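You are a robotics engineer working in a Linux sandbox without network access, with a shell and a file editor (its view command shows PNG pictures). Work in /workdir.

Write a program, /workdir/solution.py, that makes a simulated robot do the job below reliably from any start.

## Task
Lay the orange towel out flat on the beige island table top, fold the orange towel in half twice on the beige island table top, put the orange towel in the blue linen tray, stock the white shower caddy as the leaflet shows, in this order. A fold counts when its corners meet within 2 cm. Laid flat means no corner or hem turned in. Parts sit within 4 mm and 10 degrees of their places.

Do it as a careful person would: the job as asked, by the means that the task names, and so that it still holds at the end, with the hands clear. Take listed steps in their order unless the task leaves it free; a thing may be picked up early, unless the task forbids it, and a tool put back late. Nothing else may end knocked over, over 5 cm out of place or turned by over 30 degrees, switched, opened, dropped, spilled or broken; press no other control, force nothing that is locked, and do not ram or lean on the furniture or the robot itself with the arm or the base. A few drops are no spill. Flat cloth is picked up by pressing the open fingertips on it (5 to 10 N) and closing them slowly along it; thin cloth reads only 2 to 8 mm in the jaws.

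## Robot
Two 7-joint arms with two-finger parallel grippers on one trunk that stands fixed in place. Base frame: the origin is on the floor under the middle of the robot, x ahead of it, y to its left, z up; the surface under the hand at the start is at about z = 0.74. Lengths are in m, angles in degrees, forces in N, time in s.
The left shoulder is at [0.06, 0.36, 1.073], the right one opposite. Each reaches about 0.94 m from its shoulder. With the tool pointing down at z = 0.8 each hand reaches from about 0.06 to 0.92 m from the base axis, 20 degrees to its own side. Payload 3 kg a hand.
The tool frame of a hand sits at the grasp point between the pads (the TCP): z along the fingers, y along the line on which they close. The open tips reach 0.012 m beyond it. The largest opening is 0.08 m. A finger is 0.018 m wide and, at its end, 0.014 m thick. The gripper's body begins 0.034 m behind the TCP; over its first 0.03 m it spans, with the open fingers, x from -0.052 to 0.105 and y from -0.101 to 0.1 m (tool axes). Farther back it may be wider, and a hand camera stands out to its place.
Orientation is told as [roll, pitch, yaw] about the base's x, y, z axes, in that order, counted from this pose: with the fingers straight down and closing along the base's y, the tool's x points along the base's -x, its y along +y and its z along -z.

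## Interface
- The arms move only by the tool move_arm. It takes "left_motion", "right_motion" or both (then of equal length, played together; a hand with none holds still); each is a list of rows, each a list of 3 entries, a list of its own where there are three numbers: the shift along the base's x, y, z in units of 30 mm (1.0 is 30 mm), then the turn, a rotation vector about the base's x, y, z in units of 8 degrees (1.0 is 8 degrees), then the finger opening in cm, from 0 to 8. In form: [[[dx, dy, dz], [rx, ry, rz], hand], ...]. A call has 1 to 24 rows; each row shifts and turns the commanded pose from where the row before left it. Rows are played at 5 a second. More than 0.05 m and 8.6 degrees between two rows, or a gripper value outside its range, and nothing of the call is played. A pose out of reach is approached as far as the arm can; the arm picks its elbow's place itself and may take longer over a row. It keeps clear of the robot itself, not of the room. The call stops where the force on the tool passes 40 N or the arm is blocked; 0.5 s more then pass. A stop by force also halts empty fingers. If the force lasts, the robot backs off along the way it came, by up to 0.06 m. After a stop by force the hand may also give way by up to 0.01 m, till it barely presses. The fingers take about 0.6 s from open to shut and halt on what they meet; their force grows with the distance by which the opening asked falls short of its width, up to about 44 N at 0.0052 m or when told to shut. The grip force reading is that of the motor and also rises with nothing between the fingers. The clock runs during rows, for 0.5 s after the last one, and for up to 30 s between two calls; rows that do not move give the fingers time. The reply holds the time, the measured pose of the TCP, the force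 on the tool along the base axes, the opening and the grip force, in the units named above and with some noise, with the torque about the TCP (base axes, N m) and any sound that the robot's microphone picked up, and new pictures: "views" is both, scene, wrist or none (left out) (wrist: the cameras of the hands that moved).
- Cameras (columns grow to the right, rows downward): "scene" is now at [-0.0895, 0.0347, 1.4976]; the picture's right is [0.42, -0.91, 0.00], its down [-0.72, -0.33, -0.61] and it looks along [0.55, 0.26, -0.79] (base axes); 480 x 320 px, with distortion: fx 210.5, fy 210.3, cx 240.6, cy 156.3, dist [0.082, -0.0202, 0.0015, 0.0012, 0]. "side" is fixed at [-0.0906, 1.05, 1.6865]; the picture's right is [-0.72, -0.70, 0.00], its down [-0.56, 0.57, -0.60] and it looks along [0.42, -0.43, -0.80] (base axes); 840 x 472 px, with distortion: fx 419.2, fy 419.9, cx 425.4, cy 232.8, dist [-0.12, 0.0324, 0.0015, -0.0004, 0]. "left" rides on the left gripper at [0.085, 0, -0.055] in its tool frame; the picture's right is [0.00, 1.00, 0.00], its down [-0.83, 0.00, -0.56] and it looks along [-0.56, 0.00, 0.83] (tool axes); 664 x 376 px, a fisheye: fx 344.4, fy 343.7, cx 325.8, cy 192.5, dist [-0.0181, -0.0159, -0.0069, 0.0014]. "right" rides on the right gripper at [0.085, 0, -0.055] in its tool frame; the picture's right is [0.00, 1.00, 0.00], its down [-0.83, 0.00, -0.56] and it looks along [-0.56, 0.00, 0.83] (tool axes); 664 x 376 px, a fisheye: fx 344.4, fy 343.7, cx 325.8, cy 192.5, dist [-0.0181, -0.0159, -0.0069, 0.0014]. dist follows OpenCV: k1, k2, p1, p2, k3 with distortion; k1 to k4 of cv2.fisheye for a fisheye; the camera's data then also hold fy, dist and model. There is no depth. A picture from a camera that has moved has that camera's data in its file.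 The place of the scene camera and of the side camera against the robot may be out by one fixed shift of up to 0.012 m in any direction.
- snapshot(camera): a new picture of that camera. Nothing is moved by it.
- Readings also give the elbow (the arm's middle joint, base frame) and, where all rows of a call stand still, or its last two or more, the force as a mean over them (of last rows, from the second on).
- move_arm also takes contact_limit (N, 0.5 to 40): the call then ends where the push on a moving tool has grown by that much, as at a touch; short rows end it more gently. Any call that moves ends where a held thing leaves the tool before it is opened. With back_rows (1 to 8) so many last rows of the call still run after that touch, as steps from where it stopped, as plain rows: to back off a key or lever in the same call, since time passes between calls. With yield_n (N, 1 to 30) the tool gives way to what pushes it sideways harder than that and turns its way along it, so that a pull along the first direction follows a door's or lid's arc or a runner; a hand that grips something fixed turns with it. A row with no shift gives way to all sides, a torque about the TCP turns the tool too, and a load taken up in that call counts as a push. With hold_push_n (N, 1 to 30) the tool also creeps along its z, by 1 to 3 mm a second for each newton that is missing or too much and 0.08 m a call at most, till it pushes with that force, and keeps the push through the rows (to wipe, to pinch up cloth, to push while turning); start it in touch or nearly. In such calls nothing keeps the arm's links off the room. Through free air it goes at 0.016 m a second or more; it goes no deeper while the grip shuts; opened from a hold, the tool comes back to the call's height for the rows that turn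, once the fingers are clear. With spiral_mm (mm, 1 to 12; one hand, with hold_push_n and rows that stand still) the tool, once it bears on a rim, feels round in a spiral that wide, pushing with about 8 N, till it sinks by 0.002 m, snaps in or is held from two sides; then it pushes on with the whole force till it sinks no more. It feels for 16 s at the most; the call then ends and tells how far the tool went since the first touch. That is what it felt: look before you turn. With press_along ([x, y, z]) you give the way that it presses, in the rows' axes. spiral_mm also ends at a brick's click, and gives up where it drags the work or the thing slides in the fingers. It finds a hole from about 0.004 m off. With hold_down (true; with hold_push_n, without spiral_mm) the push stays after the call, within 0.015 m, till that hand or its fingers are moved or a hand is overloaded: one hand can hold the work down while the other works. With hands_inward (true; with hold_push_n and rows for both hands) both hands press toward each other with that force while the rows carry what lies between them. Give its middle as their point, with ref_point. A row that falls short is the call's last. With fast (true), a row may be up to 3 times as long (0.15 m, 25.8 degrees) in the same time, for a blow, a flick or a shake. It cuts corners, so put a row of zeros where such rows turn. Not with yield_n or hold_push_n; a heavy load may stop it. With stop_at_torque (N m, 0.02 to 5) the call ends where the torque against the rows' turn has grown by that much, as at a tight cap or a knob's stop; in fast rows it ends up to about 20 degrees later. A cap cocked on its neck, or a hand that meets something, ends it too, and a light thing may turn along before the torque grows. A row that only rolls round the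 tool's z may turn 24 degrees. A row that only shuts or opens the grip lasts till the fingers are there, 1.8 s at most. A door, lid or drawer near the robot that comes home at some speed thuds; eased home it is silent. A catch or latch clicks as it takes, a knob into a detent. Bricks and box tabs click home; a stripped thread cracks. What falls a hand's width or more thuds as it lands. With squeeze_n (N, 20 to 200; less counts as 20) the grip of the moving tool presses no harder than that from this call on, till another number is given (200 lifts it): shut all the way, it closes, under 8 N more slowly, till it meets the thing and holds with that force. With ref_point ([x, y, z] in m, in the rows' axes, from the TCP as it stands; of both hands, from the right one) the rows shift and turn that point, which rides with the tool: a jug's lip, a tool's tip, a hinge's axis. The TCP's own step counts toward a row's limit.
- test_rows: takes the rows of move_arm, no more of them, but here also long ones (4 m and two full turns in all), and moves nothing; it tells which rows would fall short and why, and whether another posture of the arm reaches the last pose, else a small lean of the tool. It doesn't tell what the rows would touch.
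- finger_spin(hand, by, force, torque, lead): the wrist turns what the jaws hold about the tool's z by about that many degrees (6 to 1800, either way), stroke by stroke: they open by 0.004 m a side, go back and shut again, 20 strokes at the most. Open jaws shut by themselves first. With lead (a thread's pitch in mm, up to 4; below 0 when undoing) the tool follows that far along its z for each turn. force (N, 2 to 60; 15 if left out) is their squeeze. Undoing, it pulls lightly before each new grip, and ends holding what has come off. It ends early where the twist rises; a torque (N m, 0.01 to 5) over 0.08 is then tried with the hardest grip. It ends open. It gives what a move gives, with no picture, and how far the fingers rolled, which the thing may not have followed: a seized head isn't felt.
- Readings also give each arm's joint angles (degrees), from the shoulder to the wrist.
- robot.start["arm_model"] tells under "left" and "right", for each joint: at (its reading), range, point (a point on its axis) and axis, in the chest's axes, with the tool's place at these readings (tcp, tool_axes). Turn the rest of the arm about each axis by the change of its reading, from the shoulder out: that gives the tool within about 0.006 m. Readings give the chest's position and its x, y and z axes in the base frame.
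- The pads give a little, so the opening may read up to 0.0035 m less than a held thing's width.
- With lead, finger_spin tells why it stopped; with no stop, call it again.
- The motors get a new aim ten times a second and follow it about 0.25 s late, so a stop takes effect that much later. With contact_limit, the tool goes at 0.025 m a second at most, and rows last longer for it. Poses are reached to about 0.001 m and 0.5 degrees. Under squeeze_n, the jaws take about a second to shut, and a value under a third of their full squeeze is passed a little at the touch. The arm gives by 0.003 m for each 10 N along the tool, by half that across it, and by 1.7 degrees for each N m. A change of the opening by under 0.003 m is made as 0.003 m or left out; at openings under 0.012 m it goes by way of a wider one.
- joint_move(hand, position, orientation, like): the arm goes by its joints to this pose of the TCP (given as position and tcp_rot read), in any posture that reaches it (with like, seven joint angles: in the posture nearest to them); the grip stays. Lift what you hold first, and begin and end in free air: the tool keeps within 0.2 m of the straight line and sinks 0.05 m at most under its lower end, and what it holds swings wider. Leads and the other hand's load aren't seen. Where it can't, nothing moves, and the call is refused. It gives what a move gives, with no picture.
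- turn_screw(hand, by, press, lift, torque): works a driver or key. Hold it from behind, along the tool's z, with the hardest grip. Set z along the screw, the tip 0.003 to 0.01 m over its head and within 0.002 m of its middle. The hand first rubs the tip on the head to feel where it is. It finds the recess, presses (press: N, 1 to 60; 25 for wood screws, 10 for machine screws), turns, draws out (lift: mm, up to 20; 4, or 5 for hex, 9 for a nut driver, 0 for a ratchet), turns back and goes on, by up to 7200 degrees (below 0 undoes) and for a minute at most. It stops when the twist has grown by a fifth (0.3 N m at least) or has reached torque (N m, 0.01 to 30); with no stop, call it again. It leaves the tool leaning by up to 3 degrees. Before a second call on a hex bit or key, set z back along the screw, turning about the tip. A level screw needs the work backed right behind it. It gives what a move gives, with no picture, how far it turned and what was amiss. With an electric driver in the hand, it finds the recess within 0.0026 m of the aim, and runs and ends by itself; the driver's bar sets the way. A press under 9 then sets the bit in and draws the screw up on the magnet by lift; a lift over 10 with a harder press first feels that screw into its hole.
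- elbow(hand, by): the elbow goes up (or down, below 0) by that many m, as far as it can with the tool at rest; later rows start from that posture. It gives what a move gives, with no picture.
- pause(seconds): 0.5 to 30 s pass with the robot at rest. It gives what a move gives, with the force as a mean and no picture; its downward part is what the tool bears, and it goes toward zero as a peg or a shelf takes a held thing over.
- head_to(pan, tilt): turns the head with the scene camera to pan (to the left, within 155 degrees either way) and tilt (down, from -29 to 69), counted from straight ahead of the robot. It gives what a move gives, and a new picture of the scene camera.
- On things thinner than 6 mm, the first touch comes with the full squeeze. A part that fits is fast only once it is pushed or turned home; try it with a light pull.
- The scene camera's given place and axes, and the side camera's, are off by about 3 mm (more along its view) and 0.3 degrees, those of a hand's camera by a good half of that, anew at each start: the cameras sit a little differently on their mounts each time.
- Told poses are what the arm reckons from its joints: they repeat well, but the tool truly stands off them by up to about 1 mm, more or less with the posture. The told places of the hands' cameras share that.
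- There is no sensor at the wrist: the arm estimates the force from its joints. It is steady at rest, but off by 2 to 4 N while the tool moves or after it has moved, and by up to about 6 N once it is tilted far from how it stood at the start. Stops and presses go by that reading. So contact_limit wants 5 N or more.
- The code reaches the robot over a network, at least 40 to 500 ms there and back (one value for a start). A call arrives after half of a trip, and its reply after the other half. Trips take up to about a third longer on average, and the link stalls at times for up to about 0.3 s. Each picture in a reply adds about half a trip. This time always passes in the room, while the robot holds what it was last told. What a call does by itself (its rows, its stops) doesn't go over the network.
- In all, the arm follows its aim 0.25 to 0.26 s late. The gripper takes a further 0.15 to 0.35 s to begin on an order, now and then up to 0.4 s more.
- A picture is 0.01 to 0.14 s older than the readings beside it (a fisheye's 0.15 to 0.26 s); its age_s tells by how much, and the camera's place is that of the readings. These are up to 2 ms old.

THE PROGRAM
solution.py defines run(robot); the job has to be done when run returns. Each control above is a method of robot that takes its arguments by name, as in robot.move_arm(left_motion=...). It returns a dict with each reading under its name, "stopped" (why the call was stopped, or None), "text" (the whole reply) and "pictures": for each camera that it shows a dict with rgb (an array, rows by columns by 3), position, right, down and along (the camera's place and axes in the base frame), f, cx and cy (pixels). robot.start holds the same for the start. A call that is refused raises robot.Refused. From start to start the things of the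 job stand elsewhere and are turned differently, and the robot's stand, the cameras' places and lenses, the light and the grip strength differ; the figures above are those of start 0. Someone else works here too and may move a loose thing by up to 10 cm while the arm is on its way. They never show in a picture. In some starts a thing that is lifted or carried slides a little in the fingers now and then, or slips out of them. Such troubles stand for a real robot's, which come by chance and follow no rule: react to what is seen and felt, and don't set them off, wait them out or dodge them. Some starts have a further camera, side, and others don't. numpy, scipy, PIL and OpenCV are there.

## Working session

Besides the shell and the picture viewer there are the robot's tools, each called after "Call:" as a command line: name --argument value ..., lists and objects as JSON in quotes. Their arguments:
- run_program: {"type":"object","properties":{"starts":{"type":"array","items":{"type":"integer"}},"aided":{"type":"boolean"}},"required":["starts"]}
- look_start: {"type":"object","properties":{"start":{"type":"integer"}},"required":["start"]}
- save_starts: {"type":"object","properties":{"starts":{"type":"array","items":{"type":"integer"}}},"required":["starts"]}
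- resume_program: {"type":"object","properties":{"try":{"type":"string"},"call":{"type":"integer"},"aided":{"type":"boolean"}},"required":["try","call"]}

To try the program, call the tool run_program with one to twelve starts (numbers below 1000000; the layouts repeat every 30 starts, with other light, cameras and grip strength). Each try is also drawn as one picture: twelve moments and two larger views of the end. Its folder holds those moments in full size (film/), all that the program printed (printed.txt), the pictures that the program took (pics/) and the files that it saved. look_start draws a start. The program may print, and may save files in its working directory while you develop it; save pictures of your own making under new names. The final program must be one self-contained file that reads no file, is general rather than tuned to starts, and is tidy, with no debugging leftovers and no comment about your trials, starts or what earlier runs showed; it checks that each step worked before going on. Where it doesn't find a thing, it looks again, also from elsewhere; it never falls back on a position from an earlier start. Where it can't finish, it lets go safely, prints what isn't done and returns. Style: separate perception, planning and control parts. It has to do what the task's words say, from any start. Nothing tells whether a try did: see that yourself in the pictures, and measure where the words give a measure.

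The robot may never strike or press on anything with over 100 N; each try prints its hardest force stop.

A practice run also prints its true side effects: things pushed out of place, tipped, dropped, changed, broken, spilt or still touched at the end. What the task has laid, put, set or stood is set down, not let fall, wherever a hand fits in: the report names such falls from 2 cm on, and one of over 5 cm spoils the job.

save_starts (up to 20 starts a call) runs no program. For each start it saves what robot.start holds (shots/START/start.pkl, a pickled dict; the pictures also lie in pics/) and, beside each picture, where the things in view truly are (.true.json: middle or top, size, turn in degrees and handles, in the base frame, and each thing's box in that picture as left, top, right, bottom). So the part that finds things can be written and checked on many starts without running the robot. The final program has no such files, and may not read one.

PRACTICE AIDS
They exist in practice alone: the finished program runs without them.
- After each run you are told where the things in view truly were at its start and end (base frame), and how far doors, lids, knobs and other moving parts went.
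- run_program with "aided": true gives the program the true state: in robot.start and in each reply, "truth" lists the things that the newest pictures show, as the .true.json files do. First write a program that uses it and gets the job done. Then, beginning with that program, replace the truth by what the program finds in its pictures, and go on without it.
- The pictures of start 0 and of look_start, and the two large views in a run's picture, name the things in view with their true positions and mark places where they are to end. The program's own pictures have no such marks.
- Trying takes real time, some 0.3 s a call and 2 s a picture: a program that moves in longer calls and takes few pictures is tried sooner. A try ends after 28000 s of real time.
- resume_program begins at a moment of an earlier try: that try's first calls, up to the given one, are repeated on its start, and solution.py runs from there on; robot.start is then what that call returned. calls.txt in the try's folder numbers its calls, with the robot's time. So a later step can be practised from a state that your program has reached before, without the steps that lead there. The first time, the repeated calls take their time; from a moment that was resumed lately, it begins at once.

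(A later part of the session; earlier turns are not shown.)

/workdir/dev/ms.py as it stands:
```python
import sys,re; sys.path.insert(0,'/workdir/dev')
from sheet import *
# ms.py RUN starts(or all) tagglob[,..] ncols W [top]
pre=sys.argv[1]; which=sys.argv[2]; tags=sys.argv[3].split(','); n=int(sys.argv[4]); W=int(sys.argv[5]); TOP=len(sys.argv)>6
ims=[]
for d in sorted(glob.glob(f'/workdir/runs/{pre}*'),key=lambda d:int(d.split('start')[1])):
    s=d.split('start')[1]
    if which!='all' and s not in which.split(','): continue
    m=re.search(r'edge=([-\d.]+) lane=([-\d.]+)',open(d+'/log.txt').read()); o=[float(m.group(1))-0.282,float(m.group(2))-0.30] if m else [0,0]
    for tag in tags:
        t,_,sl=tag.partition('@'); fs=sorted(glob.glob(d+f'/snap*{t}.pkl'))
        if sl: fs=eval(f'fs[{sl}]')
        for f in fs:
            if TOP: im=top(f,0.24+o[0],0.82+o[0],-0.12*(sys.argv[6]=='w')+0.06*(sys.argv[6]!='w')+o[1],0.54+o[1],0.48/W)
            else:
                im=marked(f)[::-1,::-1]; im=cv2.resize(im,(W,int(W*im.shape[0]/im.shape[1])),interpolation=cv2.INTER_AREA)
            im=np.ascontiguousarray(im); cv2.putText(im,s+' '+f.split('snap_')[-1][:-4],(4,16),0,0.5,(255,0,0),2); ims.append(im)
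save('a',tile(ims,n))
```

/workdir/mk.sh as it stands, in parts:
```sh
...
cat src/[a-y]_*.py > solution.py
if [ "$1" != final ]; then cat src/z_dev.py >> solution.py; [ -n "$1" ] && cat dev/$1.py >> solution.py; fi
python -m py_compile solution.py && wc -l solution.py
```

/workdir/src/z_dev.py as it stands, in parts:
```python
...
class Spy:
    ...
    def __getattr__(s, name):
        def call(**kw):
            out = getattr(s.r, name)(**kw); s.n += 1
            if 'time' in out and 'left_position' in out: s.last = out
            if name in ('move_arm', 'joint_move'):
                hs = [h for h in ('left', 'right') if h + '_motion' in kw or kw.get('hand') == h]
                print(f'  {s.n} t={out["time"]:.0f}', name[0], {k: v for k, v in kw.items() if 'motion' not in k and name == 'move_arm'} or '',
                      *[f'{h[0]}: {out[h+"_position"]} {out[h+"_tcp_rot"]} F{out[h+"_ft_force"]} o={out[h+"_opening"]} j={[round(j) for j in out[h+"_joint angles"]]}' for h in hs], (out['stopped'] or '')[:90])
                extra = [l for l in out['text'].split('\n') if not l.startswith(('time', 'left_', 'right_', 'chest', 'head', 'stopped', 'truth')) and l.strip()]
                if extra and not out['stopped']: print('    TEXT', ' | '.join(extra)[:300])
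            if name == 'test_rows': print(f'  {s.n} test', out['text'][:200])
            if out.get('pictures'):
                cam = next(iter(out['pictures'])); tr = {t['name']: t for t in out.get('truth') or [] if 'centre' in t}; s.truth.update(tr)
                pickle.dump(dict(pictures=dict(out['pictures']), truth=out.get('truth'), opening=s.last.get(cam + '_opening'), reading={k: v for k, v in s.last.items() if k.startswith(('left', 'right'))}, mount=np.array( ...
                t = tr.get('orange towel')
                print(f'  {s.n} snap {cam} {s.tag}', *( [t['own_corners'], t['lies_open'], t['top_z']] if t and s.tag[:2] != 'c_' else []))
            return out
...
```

```bash
cd /workdir; for d in runs/032*; do echo "== $d"; grep -hE '^(!|< (take_low|hang)|LAY|END)|Error|TEXT' $d/log.txt | cut -c1-230| sed 's/real=.*//' ; done; for s in 52 64 46 51 87; do grep -B4 -m1 '^! ' runs/032_start$s/log.txt | cut -c1-330; done
```

```text
== runs/032_start30
    TEXT right joints allow a turn about the tool's z of: [160.0, -160.0]
    TEXT right joints allow a turn about the tool's z of: [160.0, -160.0]
    TEXT right joints allow a turn about the tool's z of: [160.0, -180.0]
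    TEXT right joints allow a turn about the tool's z of: [160.0, -180.0]
    TEXT left joints allow a turn about the tool's z of: [140.0, -220.0] | right joints allow a turn about the tool's z of: [120.0, -200.0]
    TEXT right joints allow a turn about the tool's z of: [120.0, -200.0]
    TEXT left joints allow a turn about the tool's z of: [50.0, -350.0]
    TEXT left joints allow a turn about the tool's z of: [50.0, -350.0]
    TEXT left joints allow a turn about the tool's z of: [50.0, -350.0]
    TEXT left joints allow a turn about the tool's z of: [50.0, -350.0]
    TEXT left joints allow a turn about the tool's z of: [130.0, -270.0] | right joints allow a turn about the tool's z of: [230.0, -100.0]
    TEXT left joints allow a turn about the tool's z of: [130.0, -270.0]
    TEXT left joints allow a turn about the tool's z of: [100.0, -280.0]
    TEXT right joints allow a turn about the tool's z of: [170.0, -190.0]
    TEXT right joints allow a turn about the tool's z of: [170.0, -190.0]
    TEXT right joints allow a turn about the tool's z of: [170.0, -190.0]
    TEXT right joints allow a turn about the tool's z of: [180.0, -200.0]
    TEXT right joints allow a turn about the tool's z of: [180.0, -200.0]
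< take_lowest_corner 0.5054
    TEXT left joints allow a turn about the tool's z of: [100.0, -220.0] | right joints allow a turn about the tool's z of: [170.0, -190.0]
    TEXT left joints allow a turn about the tool's z of: [170.0, -230.0] | right joints allow a turn about the tool's z of: [150.0, -160.0]
    TEXT left joints allow a turn about the tool's z of: [140.0, -220.0] | right joints allow a turn about the tool's z of: [240.0, -150.0]
    TEXT left joints allow a turn about the tool's z of: [140.0, -250.0]
    TEXT left joints allow a turn about the tool's z of: [140.0, -250.0]
    TEXT left joints allow a turn about the tool's z of: [140.0, -250.0]
    TEXT left joints allow a turn about the tool's z of: [130.0, -240.0]
    TEXT left joints allow a turn about the tool's z of: [130.0, -240.0]
    TEXT left joints allow a turn about the tool's z of: [250.0, -140.0]
    TEXT left joints allow a turn about the tool's z of: [250.0, -140.0]
    TEXT left joints allow a turn about the tool's z of: [260.0, -140.0]
    TEXT left joints allow a turn about the tool's z of: [130.0, 0.0] | right joints allow a turn about the tool's z of: [0.0, -170.0]
    TEXT left joints allow a turn about the tool's z of: [120.0, -190.0] | right joints allow a turn about the tool's z of: [160.0, -180.0]
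    TEXT left joints allow a turn about the tool's z of: [120.0, -190.0]
< hang 0.2386
    TEXT left joints allow a turn about the tool's z of: [120.0, -220.0] | right joints allow a turn about the tool's z of: [180.0, -170.0]
    TEXT left joints allow a turn about the tool's z of: [120.0, -220.0]
    TEXT left joints allow a turn about the tool's z of: [110.0, -250.0] | right joints allow a turn about the tool's z of: [180.0, -220.0]
LAY low 0.242 [[0.237, -0.101, 0.003], [0.364, 0.105, 0.011]]
    TEXT left joints allow a turn about the tool's z of: [170.0, -170.0] | right joints allow a turn about the tool's z of: [150.0, -180.0]
    TEXT left joints allow a turn about the tool's z of: [120.0, -220.0] | right joints allow a turn about the tool's z of: [180.0, -170.0]
    TEXT left joints allow a turn about the tool's z of: [120.0, -220.0]
    TEXT left joints allow a turn about the tool's z of: [110.0, -250.0] | right joints allow a turn about the tool's z of: [180.0, -220.0]
LAY high 0.239 [[0.058, -0.103, 0.003], [0.183, 0.1, 0.011]]
    TEXT left joints allow a turn about the tool's z of: [170.0, -170.0] | right joints allow a turn about the tool's z of: [150.0, -180.0]
    TEXT left joints allow a turn about the tool's z of: [120.0, -220.0] | right joints allow a turn about the tool's z of: [180.0, -170.0]
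    TEXT left joints allow a turn about the tool's z of: [120.0, -220.0]
    TEXT left joints allow a turn about the tool's z of: [150.0, -250.0] | right joints allow a turn about the tool's z of: [180.0, -220.0]
LAY slow 0.264 [[0.183, -0.139, 0.003], [0.271, 0.11, 0.011]]
    TEXT left joints allow a turn about the tool's z of: [170.0, -170.0] | right joints allow a turn about the tool's z of: [150.0, -180.0]
    TEXT left joints allow a turn about the tool's z of: [120.0, -220.0] | right joints allow a turn about the tool's z of: [180.0, -170.0]
    TEXT left joints allow a turn about the tool's z of: [120.0, -220.0]
    TEXT left joints allow a turn about the tool's z of: [110.0, -250.0] | right joints allow a turn about the tool's z of: [180.0, -220.0]
LAY fast 0.266 [[0.203, -0.138, 0.003], [0.266, 0.12, 0.011]]
    TEXT left joints allow a turn about the tool's z of: [170.0, -170.0] | right joints allow a turn about the tool's z of: [150.0, -180.0]
END 124.9 
== runs/032_start36
    TEXT right joints allow a turn about the tool's z of: [160.0, -160.0]
    TEXT right joints allow a turn about the tool's z of: [160.0, -160.0]
    TEXT right joints allow a turn about the tool's z of: [160.0, -180.0]
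    TEXT right joints allow a turn about the tool's z of: [160.0, -180.0]
    TEXT left joints allow a turn about the tool's z of: [150.0, -190.0] | right joints allow a turn about the tool's z of: [120.0, -200.0]
    TEXT right joints allow a turn about the tool's z of: [120.0, -200.0]
    TEXT left joints allow a turn about the tool's z of: [50.0, -350.0]
    TEXT left joints allow a turn about the tool's z of: [50.0, -350.0]
    TEXT left joints allow a turn about the tool's z of: [50.0, -350.0]
    TEXT left joints allow a turn about the tool's z of: [50.0, -350.0]
    TEXT left joints allow a turn about the tool's z of: [130.0, -270.0] | right joints allow a turn about the tool's z of: [230.0, -100.0]
    TEXT left joints allow a turn about the tool's z of: [130.0, -270.0]
    TEXT left joints allow a turn about the tool's z of: [150.0, -280.0]
    TEXT right joints allow a turn about the tool's z of: [170.0, -190.0]
    TEXT right joints allow a turn about the tool's z of: [170.0, -190.0]
    TEXT right joints allow a turn about the tool's z of: [140.0, -220.0]
    TEXT right joints allow a turn about the tool's z of: [140.0, -220.0]
    TEXT right joints allow a turn about the tool's z of: [140.0, -220.0]
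    TEXT right joints allow a turn about the tool's z of: [140.0, -220.0]
    TEXT right joints allow a turn about the tool's z of: [140.0, -220.0]
    TEXT right joints allow a turn about the tool's z of: [140.0, -220.0]
    TEXT right joints allow a turn about the tool's z of: [140.0, -220.0]
< take_lowest_corner 0.5171
    TEXT left joints allow a turn about the tool's z of: [150.0, -260.0] | right joints allow a turn about the tool's z of: [140.0, -220.0]
    TEXT left joints allow a turn about the tool's z of: [170.0, -270.0] | right joints allow a turn about the tool's z of: [150.0, -160.0]
    TEXT left joints allow a turn about the tool's z of: [100.0, -230.0] | right joints allow a turn about the tool's z of: [240.0, -150.0]
    TEXT left joints allow a turn about the tool's z of: [140.0, -250.0]
    TEXT left joints allow a turn about the tool's z of: [140.0, -250.0]
    TEXT left joints allow a turn about the tool's z of: [140.0, -250.0]
    TEXT left joints allow a turn about the tool's z of: [130.0, -240.0]
    TEXT left joints allow a turn about the tool's z of: [130.0, -240.0]
    TEXT left joints allow a turn about the tool's z of: [260.0, -130.0]
    TEXT left joints allow a turn about the tool's z of: [260.0, -130.0]
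    TEXT left joints allow a turn about the tool's z of: [260.0, -140.0]
    TEXT left joints allow a turn about the tool's z of: [130.0, 0.0] | right joints allow a turn about the tool's z of: [0.0, -170.0]
    TEXT left joints allow a turn about the tool's z of: [120.0, -180.0] | right joints allow a turn about the tool's z of: [160.0, -180.0]
    TEXT left joints allow a turn about the tool's z of: [120.0, -180.0]
< hang 0.2255
    TEXT left joints allow a turn about the tool's z of: [120.0, -210.0] | right joints allow a turn about the tool's z of: [180.0, -170.0]
    TEXT left joints allow a turn about the tool's z of: [120.0, -210.0]
    TEXT left joints allow a turn about the tool's z of: [110.0, -240.0] | right joints allow a turn about the tool's z of: [150.0, -220.0]
LAY slow 0.279 [[0.244, -0.168, 0.005], [0.226, 0.11, 0.014]]
    TEXT left joints allow a turn about the tool's z of: [170.0, -130.0] | right joints allow a turn about the tool's z of: [150.0, -180.0]
    TEXT left joints allow a turn about the tool's z of: [120.0, -210.0] | right joints allow a turn about the tool's z of: [180.0, -170.0]
    TEXT left joints allow a turn about the tool's z of: [120.0, -210.0]
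    TEXT left joints allow a turn about the tool's z of: [110.0, -240.0] | right joints allow a turn about the tool's z of: [150.0, -220.0]
LAY fast 0.296 [[0.247, -0.162, 0.005], [0.261, 0.134, 0.014]]
    TEXT left joints allow a turn about the tool's z of: [170.0, -130.0] | right joints allow a turn about the tool's z of: [150.0, -180.0]
    TEXT left joints allow a turn about the tool's z of: [120.0, -210.0] | right joints allow a turn about the tool's z of: [180.0, -170.0]
    TEXT left joints allow a turn about the tool's z of: [120.0, -210.0]
    TEXT left joints allow a turn about the tool's z of: [110.0, -240.0] | right joints allow a turn about the tool's z of: [170.0, -220.0]
LAY low 0.296 [[0.342, -0.166, 0.005], [0.362, 0.129, 0.014]]
    TEXT left joints allow a turn about the tool's z of: [170.0, -140.0] | right joints allow a turn about the tool's z of: [150.0, -180.0]
    TEXT left joints allow a turn about the tool's z of: [120.0, -210.0] | right joints allow a turn about the tool's z of: [180.0, -170.0]
    TEXT left joints allow a turn about the tool's z of: [120.0, -210.0]
    TEXT left joints allow a turn about the tool's z of: [110.0, -240.0] | right joints allow a turn about the tool's z of: [150.0, -220.0]
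LAY high 0.296 [[0.157, -0.155, 0.005], [0.147, 0.141, 0.014]]
    TEXT left joints allow a turn about the tool's z of: [170.0, -140.0] | right joints allow a turn about the tool's z of: [150.0, -180.0]
END 144.5 
== runs/032_start40
    TEXT right joints allow a turn about the tool's z of: [160.0, -160.0]
    TEXT right joints allow a turn about the tool's z of: [160.0, -160.0]
    TEXT right joints allow a turn about the tool's z of: [170.0, -170.0]
    TEXT right joints allow a turn about the tool's z of: [170.0, -170.0]
    TEXT left joints allow a turn about the tool's z of: [140.0, -180.0] | right joints allow a turn about the tool's z of: [130.0, -190.0]
    TEXT right joints allow a turn about the tool's z of: [130.0, -190.0]
    TEXT left joints allow a turn about the tool's z of: [50.0, -330.0]
    TEXT left joints allow a turn about the tool's z of: [50.0, -330.0]
    TEXT left joints allow a turn about the tool's z of: [50.0, -330.0]
    TEXT left joints allow a turn about the tool's z of: [50.0, -330.0]
    TEXT left joints allow a turn about the tool's z of: [130.0, -230.0] | right joints allow a turn about the tool's z of: [230.0, -90.0]
    TEXT left joints allow a turn about the tool's z of: [130.0, -230.0]
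    TEXT left joints allow a turn about the tool's z of: [100.0, -260.0]
    TEXT right joints allow a turn about the tool's z of: [170.0, -180.0]
    TEXT right joints allow a turn about the tool's z of: [170.0, -180.0]
    TEXT right joints allow a turn about the tool's z of: [140.0, -220.0]
    TEXT right joints allow a turn about the tool's z of: [140.0, -220.0]
    TEXT right joints allow a turn about the tool's z of: [140.0, -220.0]
    TEXT right joints allow a turn about the tool's z of: [140.0, -220.0]
    TEXT right joints allow a turn about the tool's z of: [140.0, -220.0]
    TEXT right joints allow a turn about the tool's z of: [140.0, -220.0]
    TEXT right joints allow a turn about the tool's z of: [140.0, -220.0]
< take_lowest_corner 0.5187
    TEXT left joints allow a turn about the tool's z of: [100.0, -260.0] | right joints allow a turn about the tool's z of: [140.0, -220.0]
    TEXT left joints allow a turn about the tool's z of: [110.0, -270.0] | right joints allow a turn about the tool's z of: [170.0, -160.0]
    TEXT left joints allow a turn about the tool's z of: [140.0, -220.0] | right joints allow a turn about the tool's z of: [240.0, -130.0]
    TEXT left joints allow a turn about the tool's z of: [140.0, -230.0]
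    TEXT left joints allow a turn about the tool's z of: [140.0, -230.0]
    TEXT left joints allow a turn about the tool's z of: [140.0, -220.0]
    TEXT left joints allow a turn about the tool's z of: [170.0, -190.0]
    TEXT left joints allow a turn about the tool's z of: [170.0, -190.0]
    TEXT left joints allow a turn about the tool's z of: [260.0, -130.0]
    TEXT left joints allow a turn about the tool's z of: [260.0, -130.0]
    TEXT left joints allow a turn about the tool's z of: [260.0, -130.0]
    TEXT left joints allow a turn about the tool's z of: [130.0, -190.0] | right joints allow a turn about the tool's z of: [0.0, -160.0]
    TEXT left joints allow a turn about the tool's z of: [110.0, -170.0] | right joints allow a turn about the tool's z of: [170.0, -170.0]
    TEXT left joints allow a turn about the tool's z of: [110.0, -170.0]
< hang 0.1901
    TEXT left joints allow a turn about the tool's z of: [130.0, -200.0] | right joints allow a turn about the tool's z of: [190.0, -170.0]
    TEXT left joints allow a turn about the tool's z of: [130.0, -200.0]
    TEXT left joints allow a turn about the tool's z of: [110.0, -20.0] | right joints allow a turn about the tool's z of: [160.0, -210.0]
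LAY slow 0.285 [[0.241, -0.148, 0.007], [0.267, 0.135, 0.023]]
    TEXT left joints allow a turn about the tool's z of: [110.0, -10.0] | right joints allow a turn about the tool's z of: [60.0, -180.0]
    TEXT left joints allow a turn about the tool's z of: [130.0, -200.0] | right joints allow a turn about the tool's z of: [190.0, -170.0]
    TEXT left joints allow a turn about the tool's z of: [130.0, -200.0]
    TEXT left joints allow a turn about the tool's z of: [110.0, -10.0] | right joints allow a turn about the tool's z of: [160.0, -210.0]
LAY fast 0.285 [[0.234, -0.153, 0.008], [0.255, 0.131, 0.023]]
    TEXT left joints allow a turn about the tool's z of: [110.0, 0.0] | right joints allow a turn about the tool's z of: [20.0, -180.0]
    TEXT left joints allow a turn about the tool's z of: [130.0, -200.0] | right joints allow a turn about the tool's z of: [190.0, -170.0]
    TEXT left joints allow a turn about the tool's z of: [130.0, -200.0]
< truncated lines 169-430 >
...130.0, -290.0]
    TEXT left joints allow a turn about the tool's z of: [100.0, -280.0]
    TEXT right joints allow a turn about the tool's z of: [160.0, -190.0]
    TEXT right joints allow a turn about the tool's z of: [160.0, -190.0]
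    TEXT right joints allow a turn about the tool's z of: [150.0, -210.0]
    TEXT right joints allow a turn about the tool's z of: [140.0, -210.0]
    TEXT right joints allow a turn about the tool's z of: [140.0, -210.0]
< take_lowest_corner 0.5088
! take_diagonal: the right hand lost what it held
END 52.3 
== runs/032_start69
    TEXT right joints allow a turn about the tool's z of: [160.0, -160.0]
    TEXT right joints allow a turn about the tool's z of: [160.0, -160.0]
    TEXT right joints allow a turn about the tool's z of: [160.0, -180.0]
    TEXT right joints allow a turn about the tool's z of: [160.0, -180.0]
    TEXT left joints allow a turn about the tool's z of: [140.0, -220.0] | right joints allow a turn about the tool's z of: [120.0, -200.0]
    TEXT right joints allow a turn about the tool's z of: [120.0, -200.0]
    TEXT left joints allow a turn about the tool's z of: [120.0, -290.0]
    TEXT left joints allow a turn about the tool's z of: [120.0, -290.0]
    TEXT left joints allow a turn about the tool's z of: [120.0, -290.0]
    TEXT left joints allow a turn about the tool's z of: [120.0, -290.0]
    TEXT left joints allow a turn about the tool's z of: [140.0, -260.0] | right joints allow a turn about the tool's z of: [230.0, -100.0]
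    TEXT left joints allow a turn about the tool's z of: [140.0, -260.0]
    TEXT left joints allow a turn about the tool's z of: [110.0, -260.0]
    TEXT right joints allow a turn about the tool's z of: [160.0, -190.0]
    TEXT right joints allow a turn about the tool's z of: [160.0, -190.0]
    TEXT right joints allow a turn about the tool's z of: [190.0, -180.0]
    TEXT right joints allow a turn about the tool's z of: [190.0, -180.0]
    TEXT right joints allow a turn about the tool's z of: [190.0, -180.0]
< take_lowest_corner 0.3519
    TEXT left joints allow a turn about the tool's z of: [160.0, -260.0] | right joints allow a turn about the tool's z of: [190.0, -170.0]
    TEXT left joints allow a turn about the tool's z of: [180.0, -220.0] | right joints allow a turn about the tool's z of: [160.0, -170.0]
    TEXT left joints allow a turn about the tool's z of: [180.0, -220.0]
    TEXT left joints allow a turn about the tool's z of: [130.0, -240.0]
    TEXT right joints allow a turn about the tool's z of: [160.0, -170.0]
    TEXT left joints allow a turn about the tool's z of: [60.0, -260.0] | right joints allow a turn about the tool's z of: [150.0, -180.0]
    TEXT right joints allow a turn about the tool's z of: [150.0, -180.0]
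    TEXT right joints allow a turn about the tool's z of: [160.0, -160.0]
    TEXT left joints allow a turn about the tool's z of: [130.0, -250.0]
    TEXT left joints allow a turn about the tool's z of: [130.0, -250.0]
    TEXT left joints allow a turn about the tool's z of: [170.0, -200.0]
    TEXT left joints allow a turn about the tool's z of: [180.0, -250.0]
    TEXT left joints allow a turn about the tool's z of: [180.0, -250.0]
< take_lowest_corner 0.5326
    TEXT left joints allow a turn about the tool's z of: [120.0, -240.0] | right joints allow a turn about the tool's z of: [160.0, -160.0]
    TEXT left joints allow a turn about the tool's z of: [160.0, -260.0] | right joints allow a turn about the tool's z of: [150.0, -160.0]
    TEXT left joints allow a turn about the tool's z of: [100.0, -230.0] | right joints allow a turn about the tool's z of: [230.0, -150.0]
    TEXT left joints allow a turn about the tool's z of: [140.0, -250.0]
    TEXT left joints allow a turn about the tool's z of: [140.0, -250.0]
    TEXT left joints allow a turn about the tool's z of: [140.0, -250.0]
    TEXT left joints allow a turn about the tool's z of: [130.0, -240.0]
    TEXT left joints allow a turn about the tool's z of: [130.0, -240.0]
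    TEXT left joints allow a turn about the tool's z of: [240.0, -150.0]
    TEXT left joints allow a turn about the tool's z of: [250.0, -150.0]
    TEXT left joints allow a turn about the tool's z of: [250.0, -150.0]
    TEXT left joints allow a turn about the tool's z of: [130.0, 0.0] | right joints allow a turn about the tool's z of: [0.0, -170.0]
    TEXT left joints allow a turn about the tool's z of: [120.0, -180.0] | right joints allow a turn about the tool's z of: [160.0, -180.0]
    TEXT left joints allow a turn about the tool's z of: [120.0, -180.0]
< hang 0.2200
    TEXT left joints allow a turn about the tool's z of: [120.0, -210.0] | right joints allow a turn about the tool's z of: [180.0, -170.0]
    TEXT left joints allow a turn about the tool's z of: [120.0, -210.0]
    TEXT left joints allow a turn about the tool's z of: [110.0, -240.0] | right joints allow a turn about the tool's z of: [150.0, -220.0]
LAY fast 0.201 [[0.182, -0.043, 0.003], [0.272, 0.137, 0.003]]
    TEXT left joints allow a turn about the tool's z of: [170.0, -140.0] | right joints allow a turn about the tool's z of: [150.0, -180.0]
    TEXT left joints allow a turn about the tool's z of: [120.0, -210.0] | right joints allow a turn about the tool's z of: [180.0, -170.0]
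    TEXT left joints allow a turn about the tool's z of: [120.0, -210.0]
    TEXT left joints allow a turn about the tool's z of: [110.0, -240.0] | right joints allow a turn about the tool's z of: [150.0, -220.0]
LAY low 0.227 [[0.263, -0.068, 0.003], [0.382, 0.125, 0.003]]
    TEXT left joints allow a turn about the tool's z of: [170.0, -140.0] | right joints allow a turn about the tool's z of: [150.0, -180.0]
    TEXT left joints allow a turn about the tool's z of: [120.0, -210.0] | right joints allow a turn about the tool's z of: [180.0, -170.0]
    TEXT left joints allow a turn about the tool's z of: [120.0, -210.0]
    TEXT left joints allow a turn about the tool's z of: [110.0, -240.0] | right joints allow a turn about the tool's z of: [150.0, -220.0]
LAY high 0.230 [[0.089, -0.069, 0.003], [0.193, 0.136, 0.003]]
    TEXT left joints allow a turn about the tool's z of: [170.0, -140.0] | right joints allow a turn about the tool's z of: [150.0, -180.0]
    TEXT left joints allow a turn about the tool's z of: [120.0, -210.0] | right joints allow a turn about the tool's z of: [180.0, -170.0]
    TEXT left joints allow a turn about the tool's z of: [120.0, -210.0]
    TEXT left joints allow a turn about the tool's z of: [110.0, -240.0] | right joints allow a turn about the tool's z of: [150.0, -220.0]
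LAY slow 0.239 [[0.186, -0.079, 0.003], [0.283, 0.139, 0.003]]
    TEXT left joints allow a turn about the tool's z of: [170.0, -140.0] | right joints allow a turn about the tool's z of: [150.0, -180.0]
END 141.8 
== runs/032_start87
    TEXT right joints allow a turn about the tool's z of: [160.0, -160.0]
    TEXT right joints allow a turn about the tool's z of: [160.0, -160.0]
    TEXT right joints allow a turn about the tool's z of: [180.0, -150.0]
    TEXT right joints allow a turn about the tool's z of: [180.0, -150.0]
    TEXT right joints allow a turn about the tool's z of: [190.0, -140.0]
    TEXT right joints allow a turn about the tool's z of: [190.0, -140.0]
    TEXT left joints allow a turn about the tool's z of: [170.0, -150.0] | right joints allow a turn about the tool's z of: [180.0, -160.0]
    TEXT right joints allow a turn about the tool's z of: [160.0, -160.0]
    TEXT left joints allow a turn about the tool's z of: [280.0, -100.0]
    TEXT left joints allow a turn about the tool's z of: [280.0, -100.0]
    TEXT left joints allow a turn about the tool's z of: [280.0, -100.0]
    TEXT left joints allow a turn about the tool's z of: [280.0, -100.0]
    TEXT left joints allow a turn about the tool's z of: [170.0, -170.0] | right joints allow a turn about the tool's z of: [250.0, -80.0]
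    TEXT left joints allow a turn about the tool's z of: [170.0, -170.0]
    TEXT left joints allow a turn about the tool's z of: [180.0, -210.0]
    TEXT right joints allow a turn about the tool's z of: [70.0, -150.0]
    TEXT right joints allow a turn about the tool's z of: [70.0, -150.0]
    TEXT right joints allow a turn about the tool's z of: [140.0, -160.0]
    TEXT right joints allow a turn about the tool's z of: [150.0, -160.0]
    TEXT right joints allow a turn about the tool's z of: [150.0, -160.0]
< take_lowest_corner 0.2500
    TEXT left joints allow a turn about the tool's z of: [50.0, -40.0] | right joints allow a turn about the tool's z of: [150.0, -160.0]
    TEXT left joints allow a turn about the tool's z of: [180.0, 0.0] | right joints allow a turn about the tool's z of: [190.0, -130.0]
    TEXT left joints allow a turn about the tool's z of: [180.0, 0.0]
    TEXT left joints allow a turn about the tool's z of: [170.0, -150.0]
    TEXT right joints allow a turn about the tool's z of: [190.0, -130.0]
    TEXT left joints allow a turn about the tool's z of: [80.0, -240.0] | right joints allow a turn about the tool's z of: [170.0, -160.0]
    TEXT right joints allow a turn about the tool's z of: [170.0, -160.0]
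    TEXT right joints allow a turn about the tool's z of: [200.0, -120.0]
    TEXT left joints allow a turn about the tool's z of: [180.0, -170.0]
    TEXT left joints allow a turn about the tool's z of: [180.0, -170.0]
    TEXT left joints allow a turn about the tool's z of: [220.0, -170.0]
    TEXT left joints allow a turn about the tool's z of: [220.0, -170.0]
    TEXT left joints allow a turn about the tool's z of: [220.0, -170.0]
< take_lowest_corner 0.4561
    TEXT left joints allow a turn about the tool's z of: [220.0, -170.0] | right joints allow a turn about the tool's z of: [200.0, -120.0]
    TEXT left joints allow a turn about the tool's z of: [150.0, -170.0] | right joints allow a turn about the tool's z of: [200.0, -120.0]
    TEXT right joints allow a turn about the tool's z of: [200.0, -120.0]
    TEXT right joints allow a turn about the tool's z of: [160.0, -160.0]
    TEXT left joints allow a turn about the tool's z of: [150.0, -170.0]
    TEXT left joints allow a turn about the tool's z of: [170.0, -170.0] | right joints allow a turn about the tool's z of: [240.0, -80.0]
    TEXT left joints allow a turn about the tool's z of: [170.0, -170.0]
    TEXT left joints allow a turn about the tool's z of: [140.0, -180.0]
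    TEXT right joints allow a turn about the tool's z of: [180.0, -180.0]
    TEXT right joints allow a turn about the tool's z of: [180.0, -180.0]
    TEXT right joints allow a turn about the tool's z of: [220.0, -170.0]
    TEXT right joints allow a turn about the tool's z of: [220.0, -180.0]
    TEXT right joints allow a turn about the tool's z of: [220.0, -180.0]
< take_lowest_corner 0.5326
    TEXT left joints allow a turn about the tool's z of: [140.0, -180.0] | right joints allow a turn about the tool's z of: [220.0, -170.0]
    TEXT left joints allow a turn about the tool's z of: [140.0, -180.0] | right joints allow a turn about the tool's z of: [200.0, -120.0]
    TEXT left joints allow a turn about the tool's z of: [150.0, -210.0] | right joints allow a turn about the tool's z of: [260.0, -110.0]
    TEXT left joints allow a turn about the tool's z of: [150.0, -200.0]
    TEXT left joints allow a turn about the tool's z of: [150.0, -200.0]
    TEXT left joints allow a turn about the tool's z of: [150.0, -200.0]
    TEXT left joints allow a turn about the tool's z of: [170.0, -180.0]
    TEXT left joints allow a turn about the tool's z of: [170.0, -180.0]
    TEXT left hand out of reach, approached as far as the arm can: row 9 (row 9: the arm would meet the other arm; short by 0.005 m and 3.0 degrees) | left joints allow a turn about the tool's z of: [240.0, 0.0]
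! pinch: the left hand fell short of its goal
! take_short_hem: the left hand fell short of its goal
END 121.4 
  36 snap left take_short_hem [[0.61, -0.12, 0.748], [0.756, -0.347, 0.79], [0.707, 0.102, 0.743], [0.882, 0.182, 0.75]] 0.52 0.795
> pinch {left: P([0.6375, -0.1245, 0.755] z=[0.0, 0.0, -1.0] x=171.8)} real=220
  37 t=67 m  l: [0.6377, -0.1182, 0.8913] [0.2, 0.2, -16.3] F[-1.3, 1.3, -0.8] o=0.0552 j=[43, 48, -5, 73, 4, 60, 21] 
    TEXT left hand out of reach, approached as far as the arm can: row 10 (row 10: the arm would meet the other arm; short by 0.013 m and 8.0 degrees) | left joints allow a turn about the tool's z of: [120.0, 0.0]
! pinch: the left hand fell short of its goal
  23 t=51 m {'hold_push_n': 8} r: [0.3923, 0.3589, 0.756] [-0.3, -5.5, 78.0] F[0.8, 0.0, 8.4] o=0.0057 j=[66, 69, -1, 57, 2, 49, -14] 
    TEXT right joints allow a turn about the tool's z of: [140.0, -210.0]
< take_lowest_corner 0.5088
  24 t=52 m  l: [0.4393, 0.5458, 1.115] [-0.1, -0.1, -90.0] F[0.5, 1.6, -1.3] o=0.0039 j=[-29, -24, 2, 136, 1, 67, -117] r: [0.3908, 0.3577, 0.8691] [-0.3, -5.2, 78.0] F[-0.1, 0.3, -1.5] o=0.0 j=[65, 56, 0, 63, 2, 56, -14] stopped in row 3 (right hand): the held thing left the tool; the commanded pose is now the
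! take_diagonal: the right hand lost what it held
    TEXT left joints allow a turn about the tool's z of: [100.0, -240.0] | right joints allow a turn about the tool's z of: [160.0, -210.0]
< take_diagonal 0.5326
> take_short_hem 0.5326 real=136
  25 t=43 m  l: [0.4151, 0.482, 1.1711] [-0.1, -0.3, -90.1] F[-0.5, 0.9, -0.3] o=0.0038 j=[-42, -35, 18, 136, 11, 79, -119] r: [0.4062, 0.1089, 0.99] [-0.4, -0.1, 88.0] F[0.9, -0.1, 2.5] o=0.0 j=[55, 11, -1, 117, 0, 52, -34] stopped in row 6 (right hand): the held thing left the tool; the commanded pose is now the
! take_short_hem: the right hand lost what it held
    TEXT left joints allow a turn about the tool's z of: [180.0, -270.0] | right joints allow a turn about the tool's z of: [170.0, -150.0]
> stretch {right: P([0.4544, -0.1192, 1.02] z=[0.0, 0.0, -1.0] x=-89.6), left: P([0.4544, 0.428, 1.2192] z=[0.0, 0.0, -1.0] x=90.0)} real=332
  53 t=96 m {'contact_limit': 5} l: [0.4546, 0.3683, 1.1835] [-0.2, -0.1, -90.0] F[-1.0, -5.3, -2.4] o=0.0093 j=[22, -32, -19, 131, -10, 79, -82] r: [0.4544, -0.0522, 1.031] [-0.1, -0.5, 90.8] F[-0.1, 4.1, 1.6] o=0.0049 j=[22, -6, 15, 131, 2, 54, -55] stopped in row 1 (left hand): the force on the tool changed by as much as was 
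< stretch 0.4473
! take_short_hem: the hands do not hold the two ends of a diagonal
  66 snap left take_short_hem [[0.915, 0.099, 0.757], [0.753, 0.084, 0.752], [0.767, -0.349, 0.796], [0.643, -0.114, 0.746]] 0.37 0.801
> pinch {left: P([0.6711, -0.1199, 0.755] z=[0.0, 0.0, -1.0] x=170.1)} real=373
  67 t=121 m  l: [0.6669, -0.1132, 0.897] [0.5, 0.2, -20.5] F[-1.2, -0.6, 2.0] o=0.0552 j=[36, 53, 3, 63, -3, 64, 19] 
    TEXT left hand out of reach, approached as far as the arm can: row 9 (row 9: the arm would meet the other arm; short by 0.005 m and 3.0 degrees) | left joints allow a turn about the tool's z of: [240.0, 0.0]
! pinch: the left hand fell short of its goal
```

```bash
cd /workdir; python - <<'EOF'
p='src/z_dev.py'; s=open(p).read()
s=s.replace("and l.strip()]","and l.strip() and 'joints allow' not in l]")
open(p,'w').write(s)
EOF
for d in runs/032*; do echo "== $d"; grep -hE '^(!|< (take_low|hang)|LAY)|Error' $d/log.txt | cut -c1-130| sed 's/real=.*//' ; done; python dev/ms.py 032 45,64,46,51,36,40 'take_lowest_corner' 6 250
```

```text
== runs/032_start30
< take_lowest_corner 0.5054
< hang 0.2386
LAY low 0.242 [[0.237, -0.101, 0.003], [0.364, 0.105, 0.011]]
LAY high 0.239 [[0.058, -0.103, 0.003], [0.183, 0.1, 0.011]]
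LAY slow 0.264 [[0.183, -0.139, 0.003], [0.271, 0.11, 0.011]]
LAY fast 0.266 [[0.203, -0.138, 0.003], [0.266, 0.12, 0.011]]
== runs/032_start36
< take_lowest_corner 0.5171
< hang 0.2255
LAY slow 0.279 [[0.244, -0.168, 0.005], [0.226, 0.11, 0.014]]
LAY fast 0.296 [[0.247, -0.162, 0.005], [0.261, 0.134, 0.014]]
LAY low 0.296 [[0.342, -0.166, 0.005], [0.362, 0.129, 0.014]]
LAY high 0.296 [[0.157, -0.155, 0.005], [0.147, 0.141, 0.014]]
== runs/032_start40
< take_lowest_corner 0.5187
< hang 0.1901
LAY slow 0.285 [[0.241, -0.148, 0.007], [0.267, 0.135, 0.023]]
LAY fast 0.285 [[0.234, -0.153, 0.008], [0.255, 0.131, 0.023]]
LAY low 0.282 [[0.356, -0.148, 0.007], [0.356, 0.134, 0.023]]
LAY high 0.285 [[0.169, -0.153, 0.007], [0.19, 0.131, 0.023]]
== runs/032_start42
< take_lowest_corner 0.5326
< hang 0.2298
LAY low 0.238 [[0.281, -0.099, 0.003], [0.356, 0.127, 0.012]]
LAY high 0.296 [[0.138, -0.169, 0.003], [0.172, 0.125, 0.011]]
LAY slow 0.293 [[0.232, -0.169, 0.003], [0.258, 0.123, 0.012]]
LAY fast 0.250 [[0.213, -0.115, 0.003], [0.259, 0.131, 0.011]]
== runs/032_start45
! pinch: the right hand fell short of its goal
! take_lowest_corner: the right hand fell short of its goal
! take_diagonal: the right hand fell short of its goal
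== runs/032_start46
< take_lowest_corner 0.5326
! take_short_hem: the right hand lost what it held
== runs/032_start48
< take_lowest_corner 0.5326
< hang 0.2347
LAY slow 0.295 [[0.234, -0.171, 0.003], [0.252, 0.123, 0.011]]
LAY fast 0.295 [[0.239, -0.17, 0.003], [0.25, 0.125, 0.011]]
LAY low 0.297 [[0.336, -0.171, 0.003], [0.353, 0.125, 0.011]]
LAY high 0.296 [[0.156, -0.169, 0.003], [0.148, 0.127, 0.011]]
== runs/032_start51
< take_lowest_corner 0.2500
< take_lowest_corner 0.3908
< take_lowest_corner 0.5224
! take_short_hem: the hands do not hold the two ends of a diagonal
== runs/032_start52
< take_lowest_corner 0.5326
! pinch: the left hand fell short of its goal
! take_short_hem: the left hand fell short of its goal
== runs/032_start64
< take_lowest_corner 0.5088
! take_diagonal: the right hand lost what it held
== runs/032_start69
< take_lowest_corner 0.3519
< take_lowest_corner 0.5326
< hang 0.2200
LAY fast 0.201 [[0.182, -0.043, 0.003], [0.272, 0.137, 0.003]]
LAY low 0.227 [[0.263, -0.068, 0.003], [0.382, 0.125, 0.003]]
LAY high 0.230 [[0.089, -0.069, 0.003], [0.193, 0.136, 0.003]]
LAY slow 0.239 [[0.186, -0.079, 0.003], [0.283, 0.139, 0.003]]
== runs/032_start87
< take_lowest_corner 0.2500
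< take_lowest_corner 0.4561
< take_lowest_corner 0.5326
! pinch: the left hand fell short of its goal
! take_short_hem: the left hand fell short of its goal
```

View /workdir/tmp/a.png

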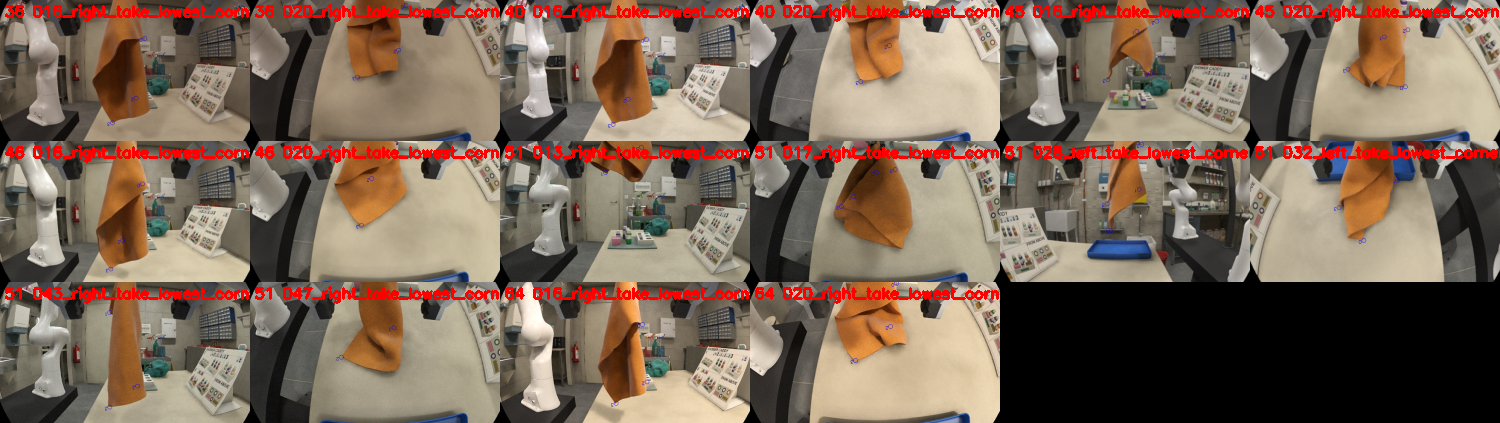

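```bash
cd /workdir; python dev/ms.py 030 all '_look@-1:' 6 250 t
```

```text
(no output)
```

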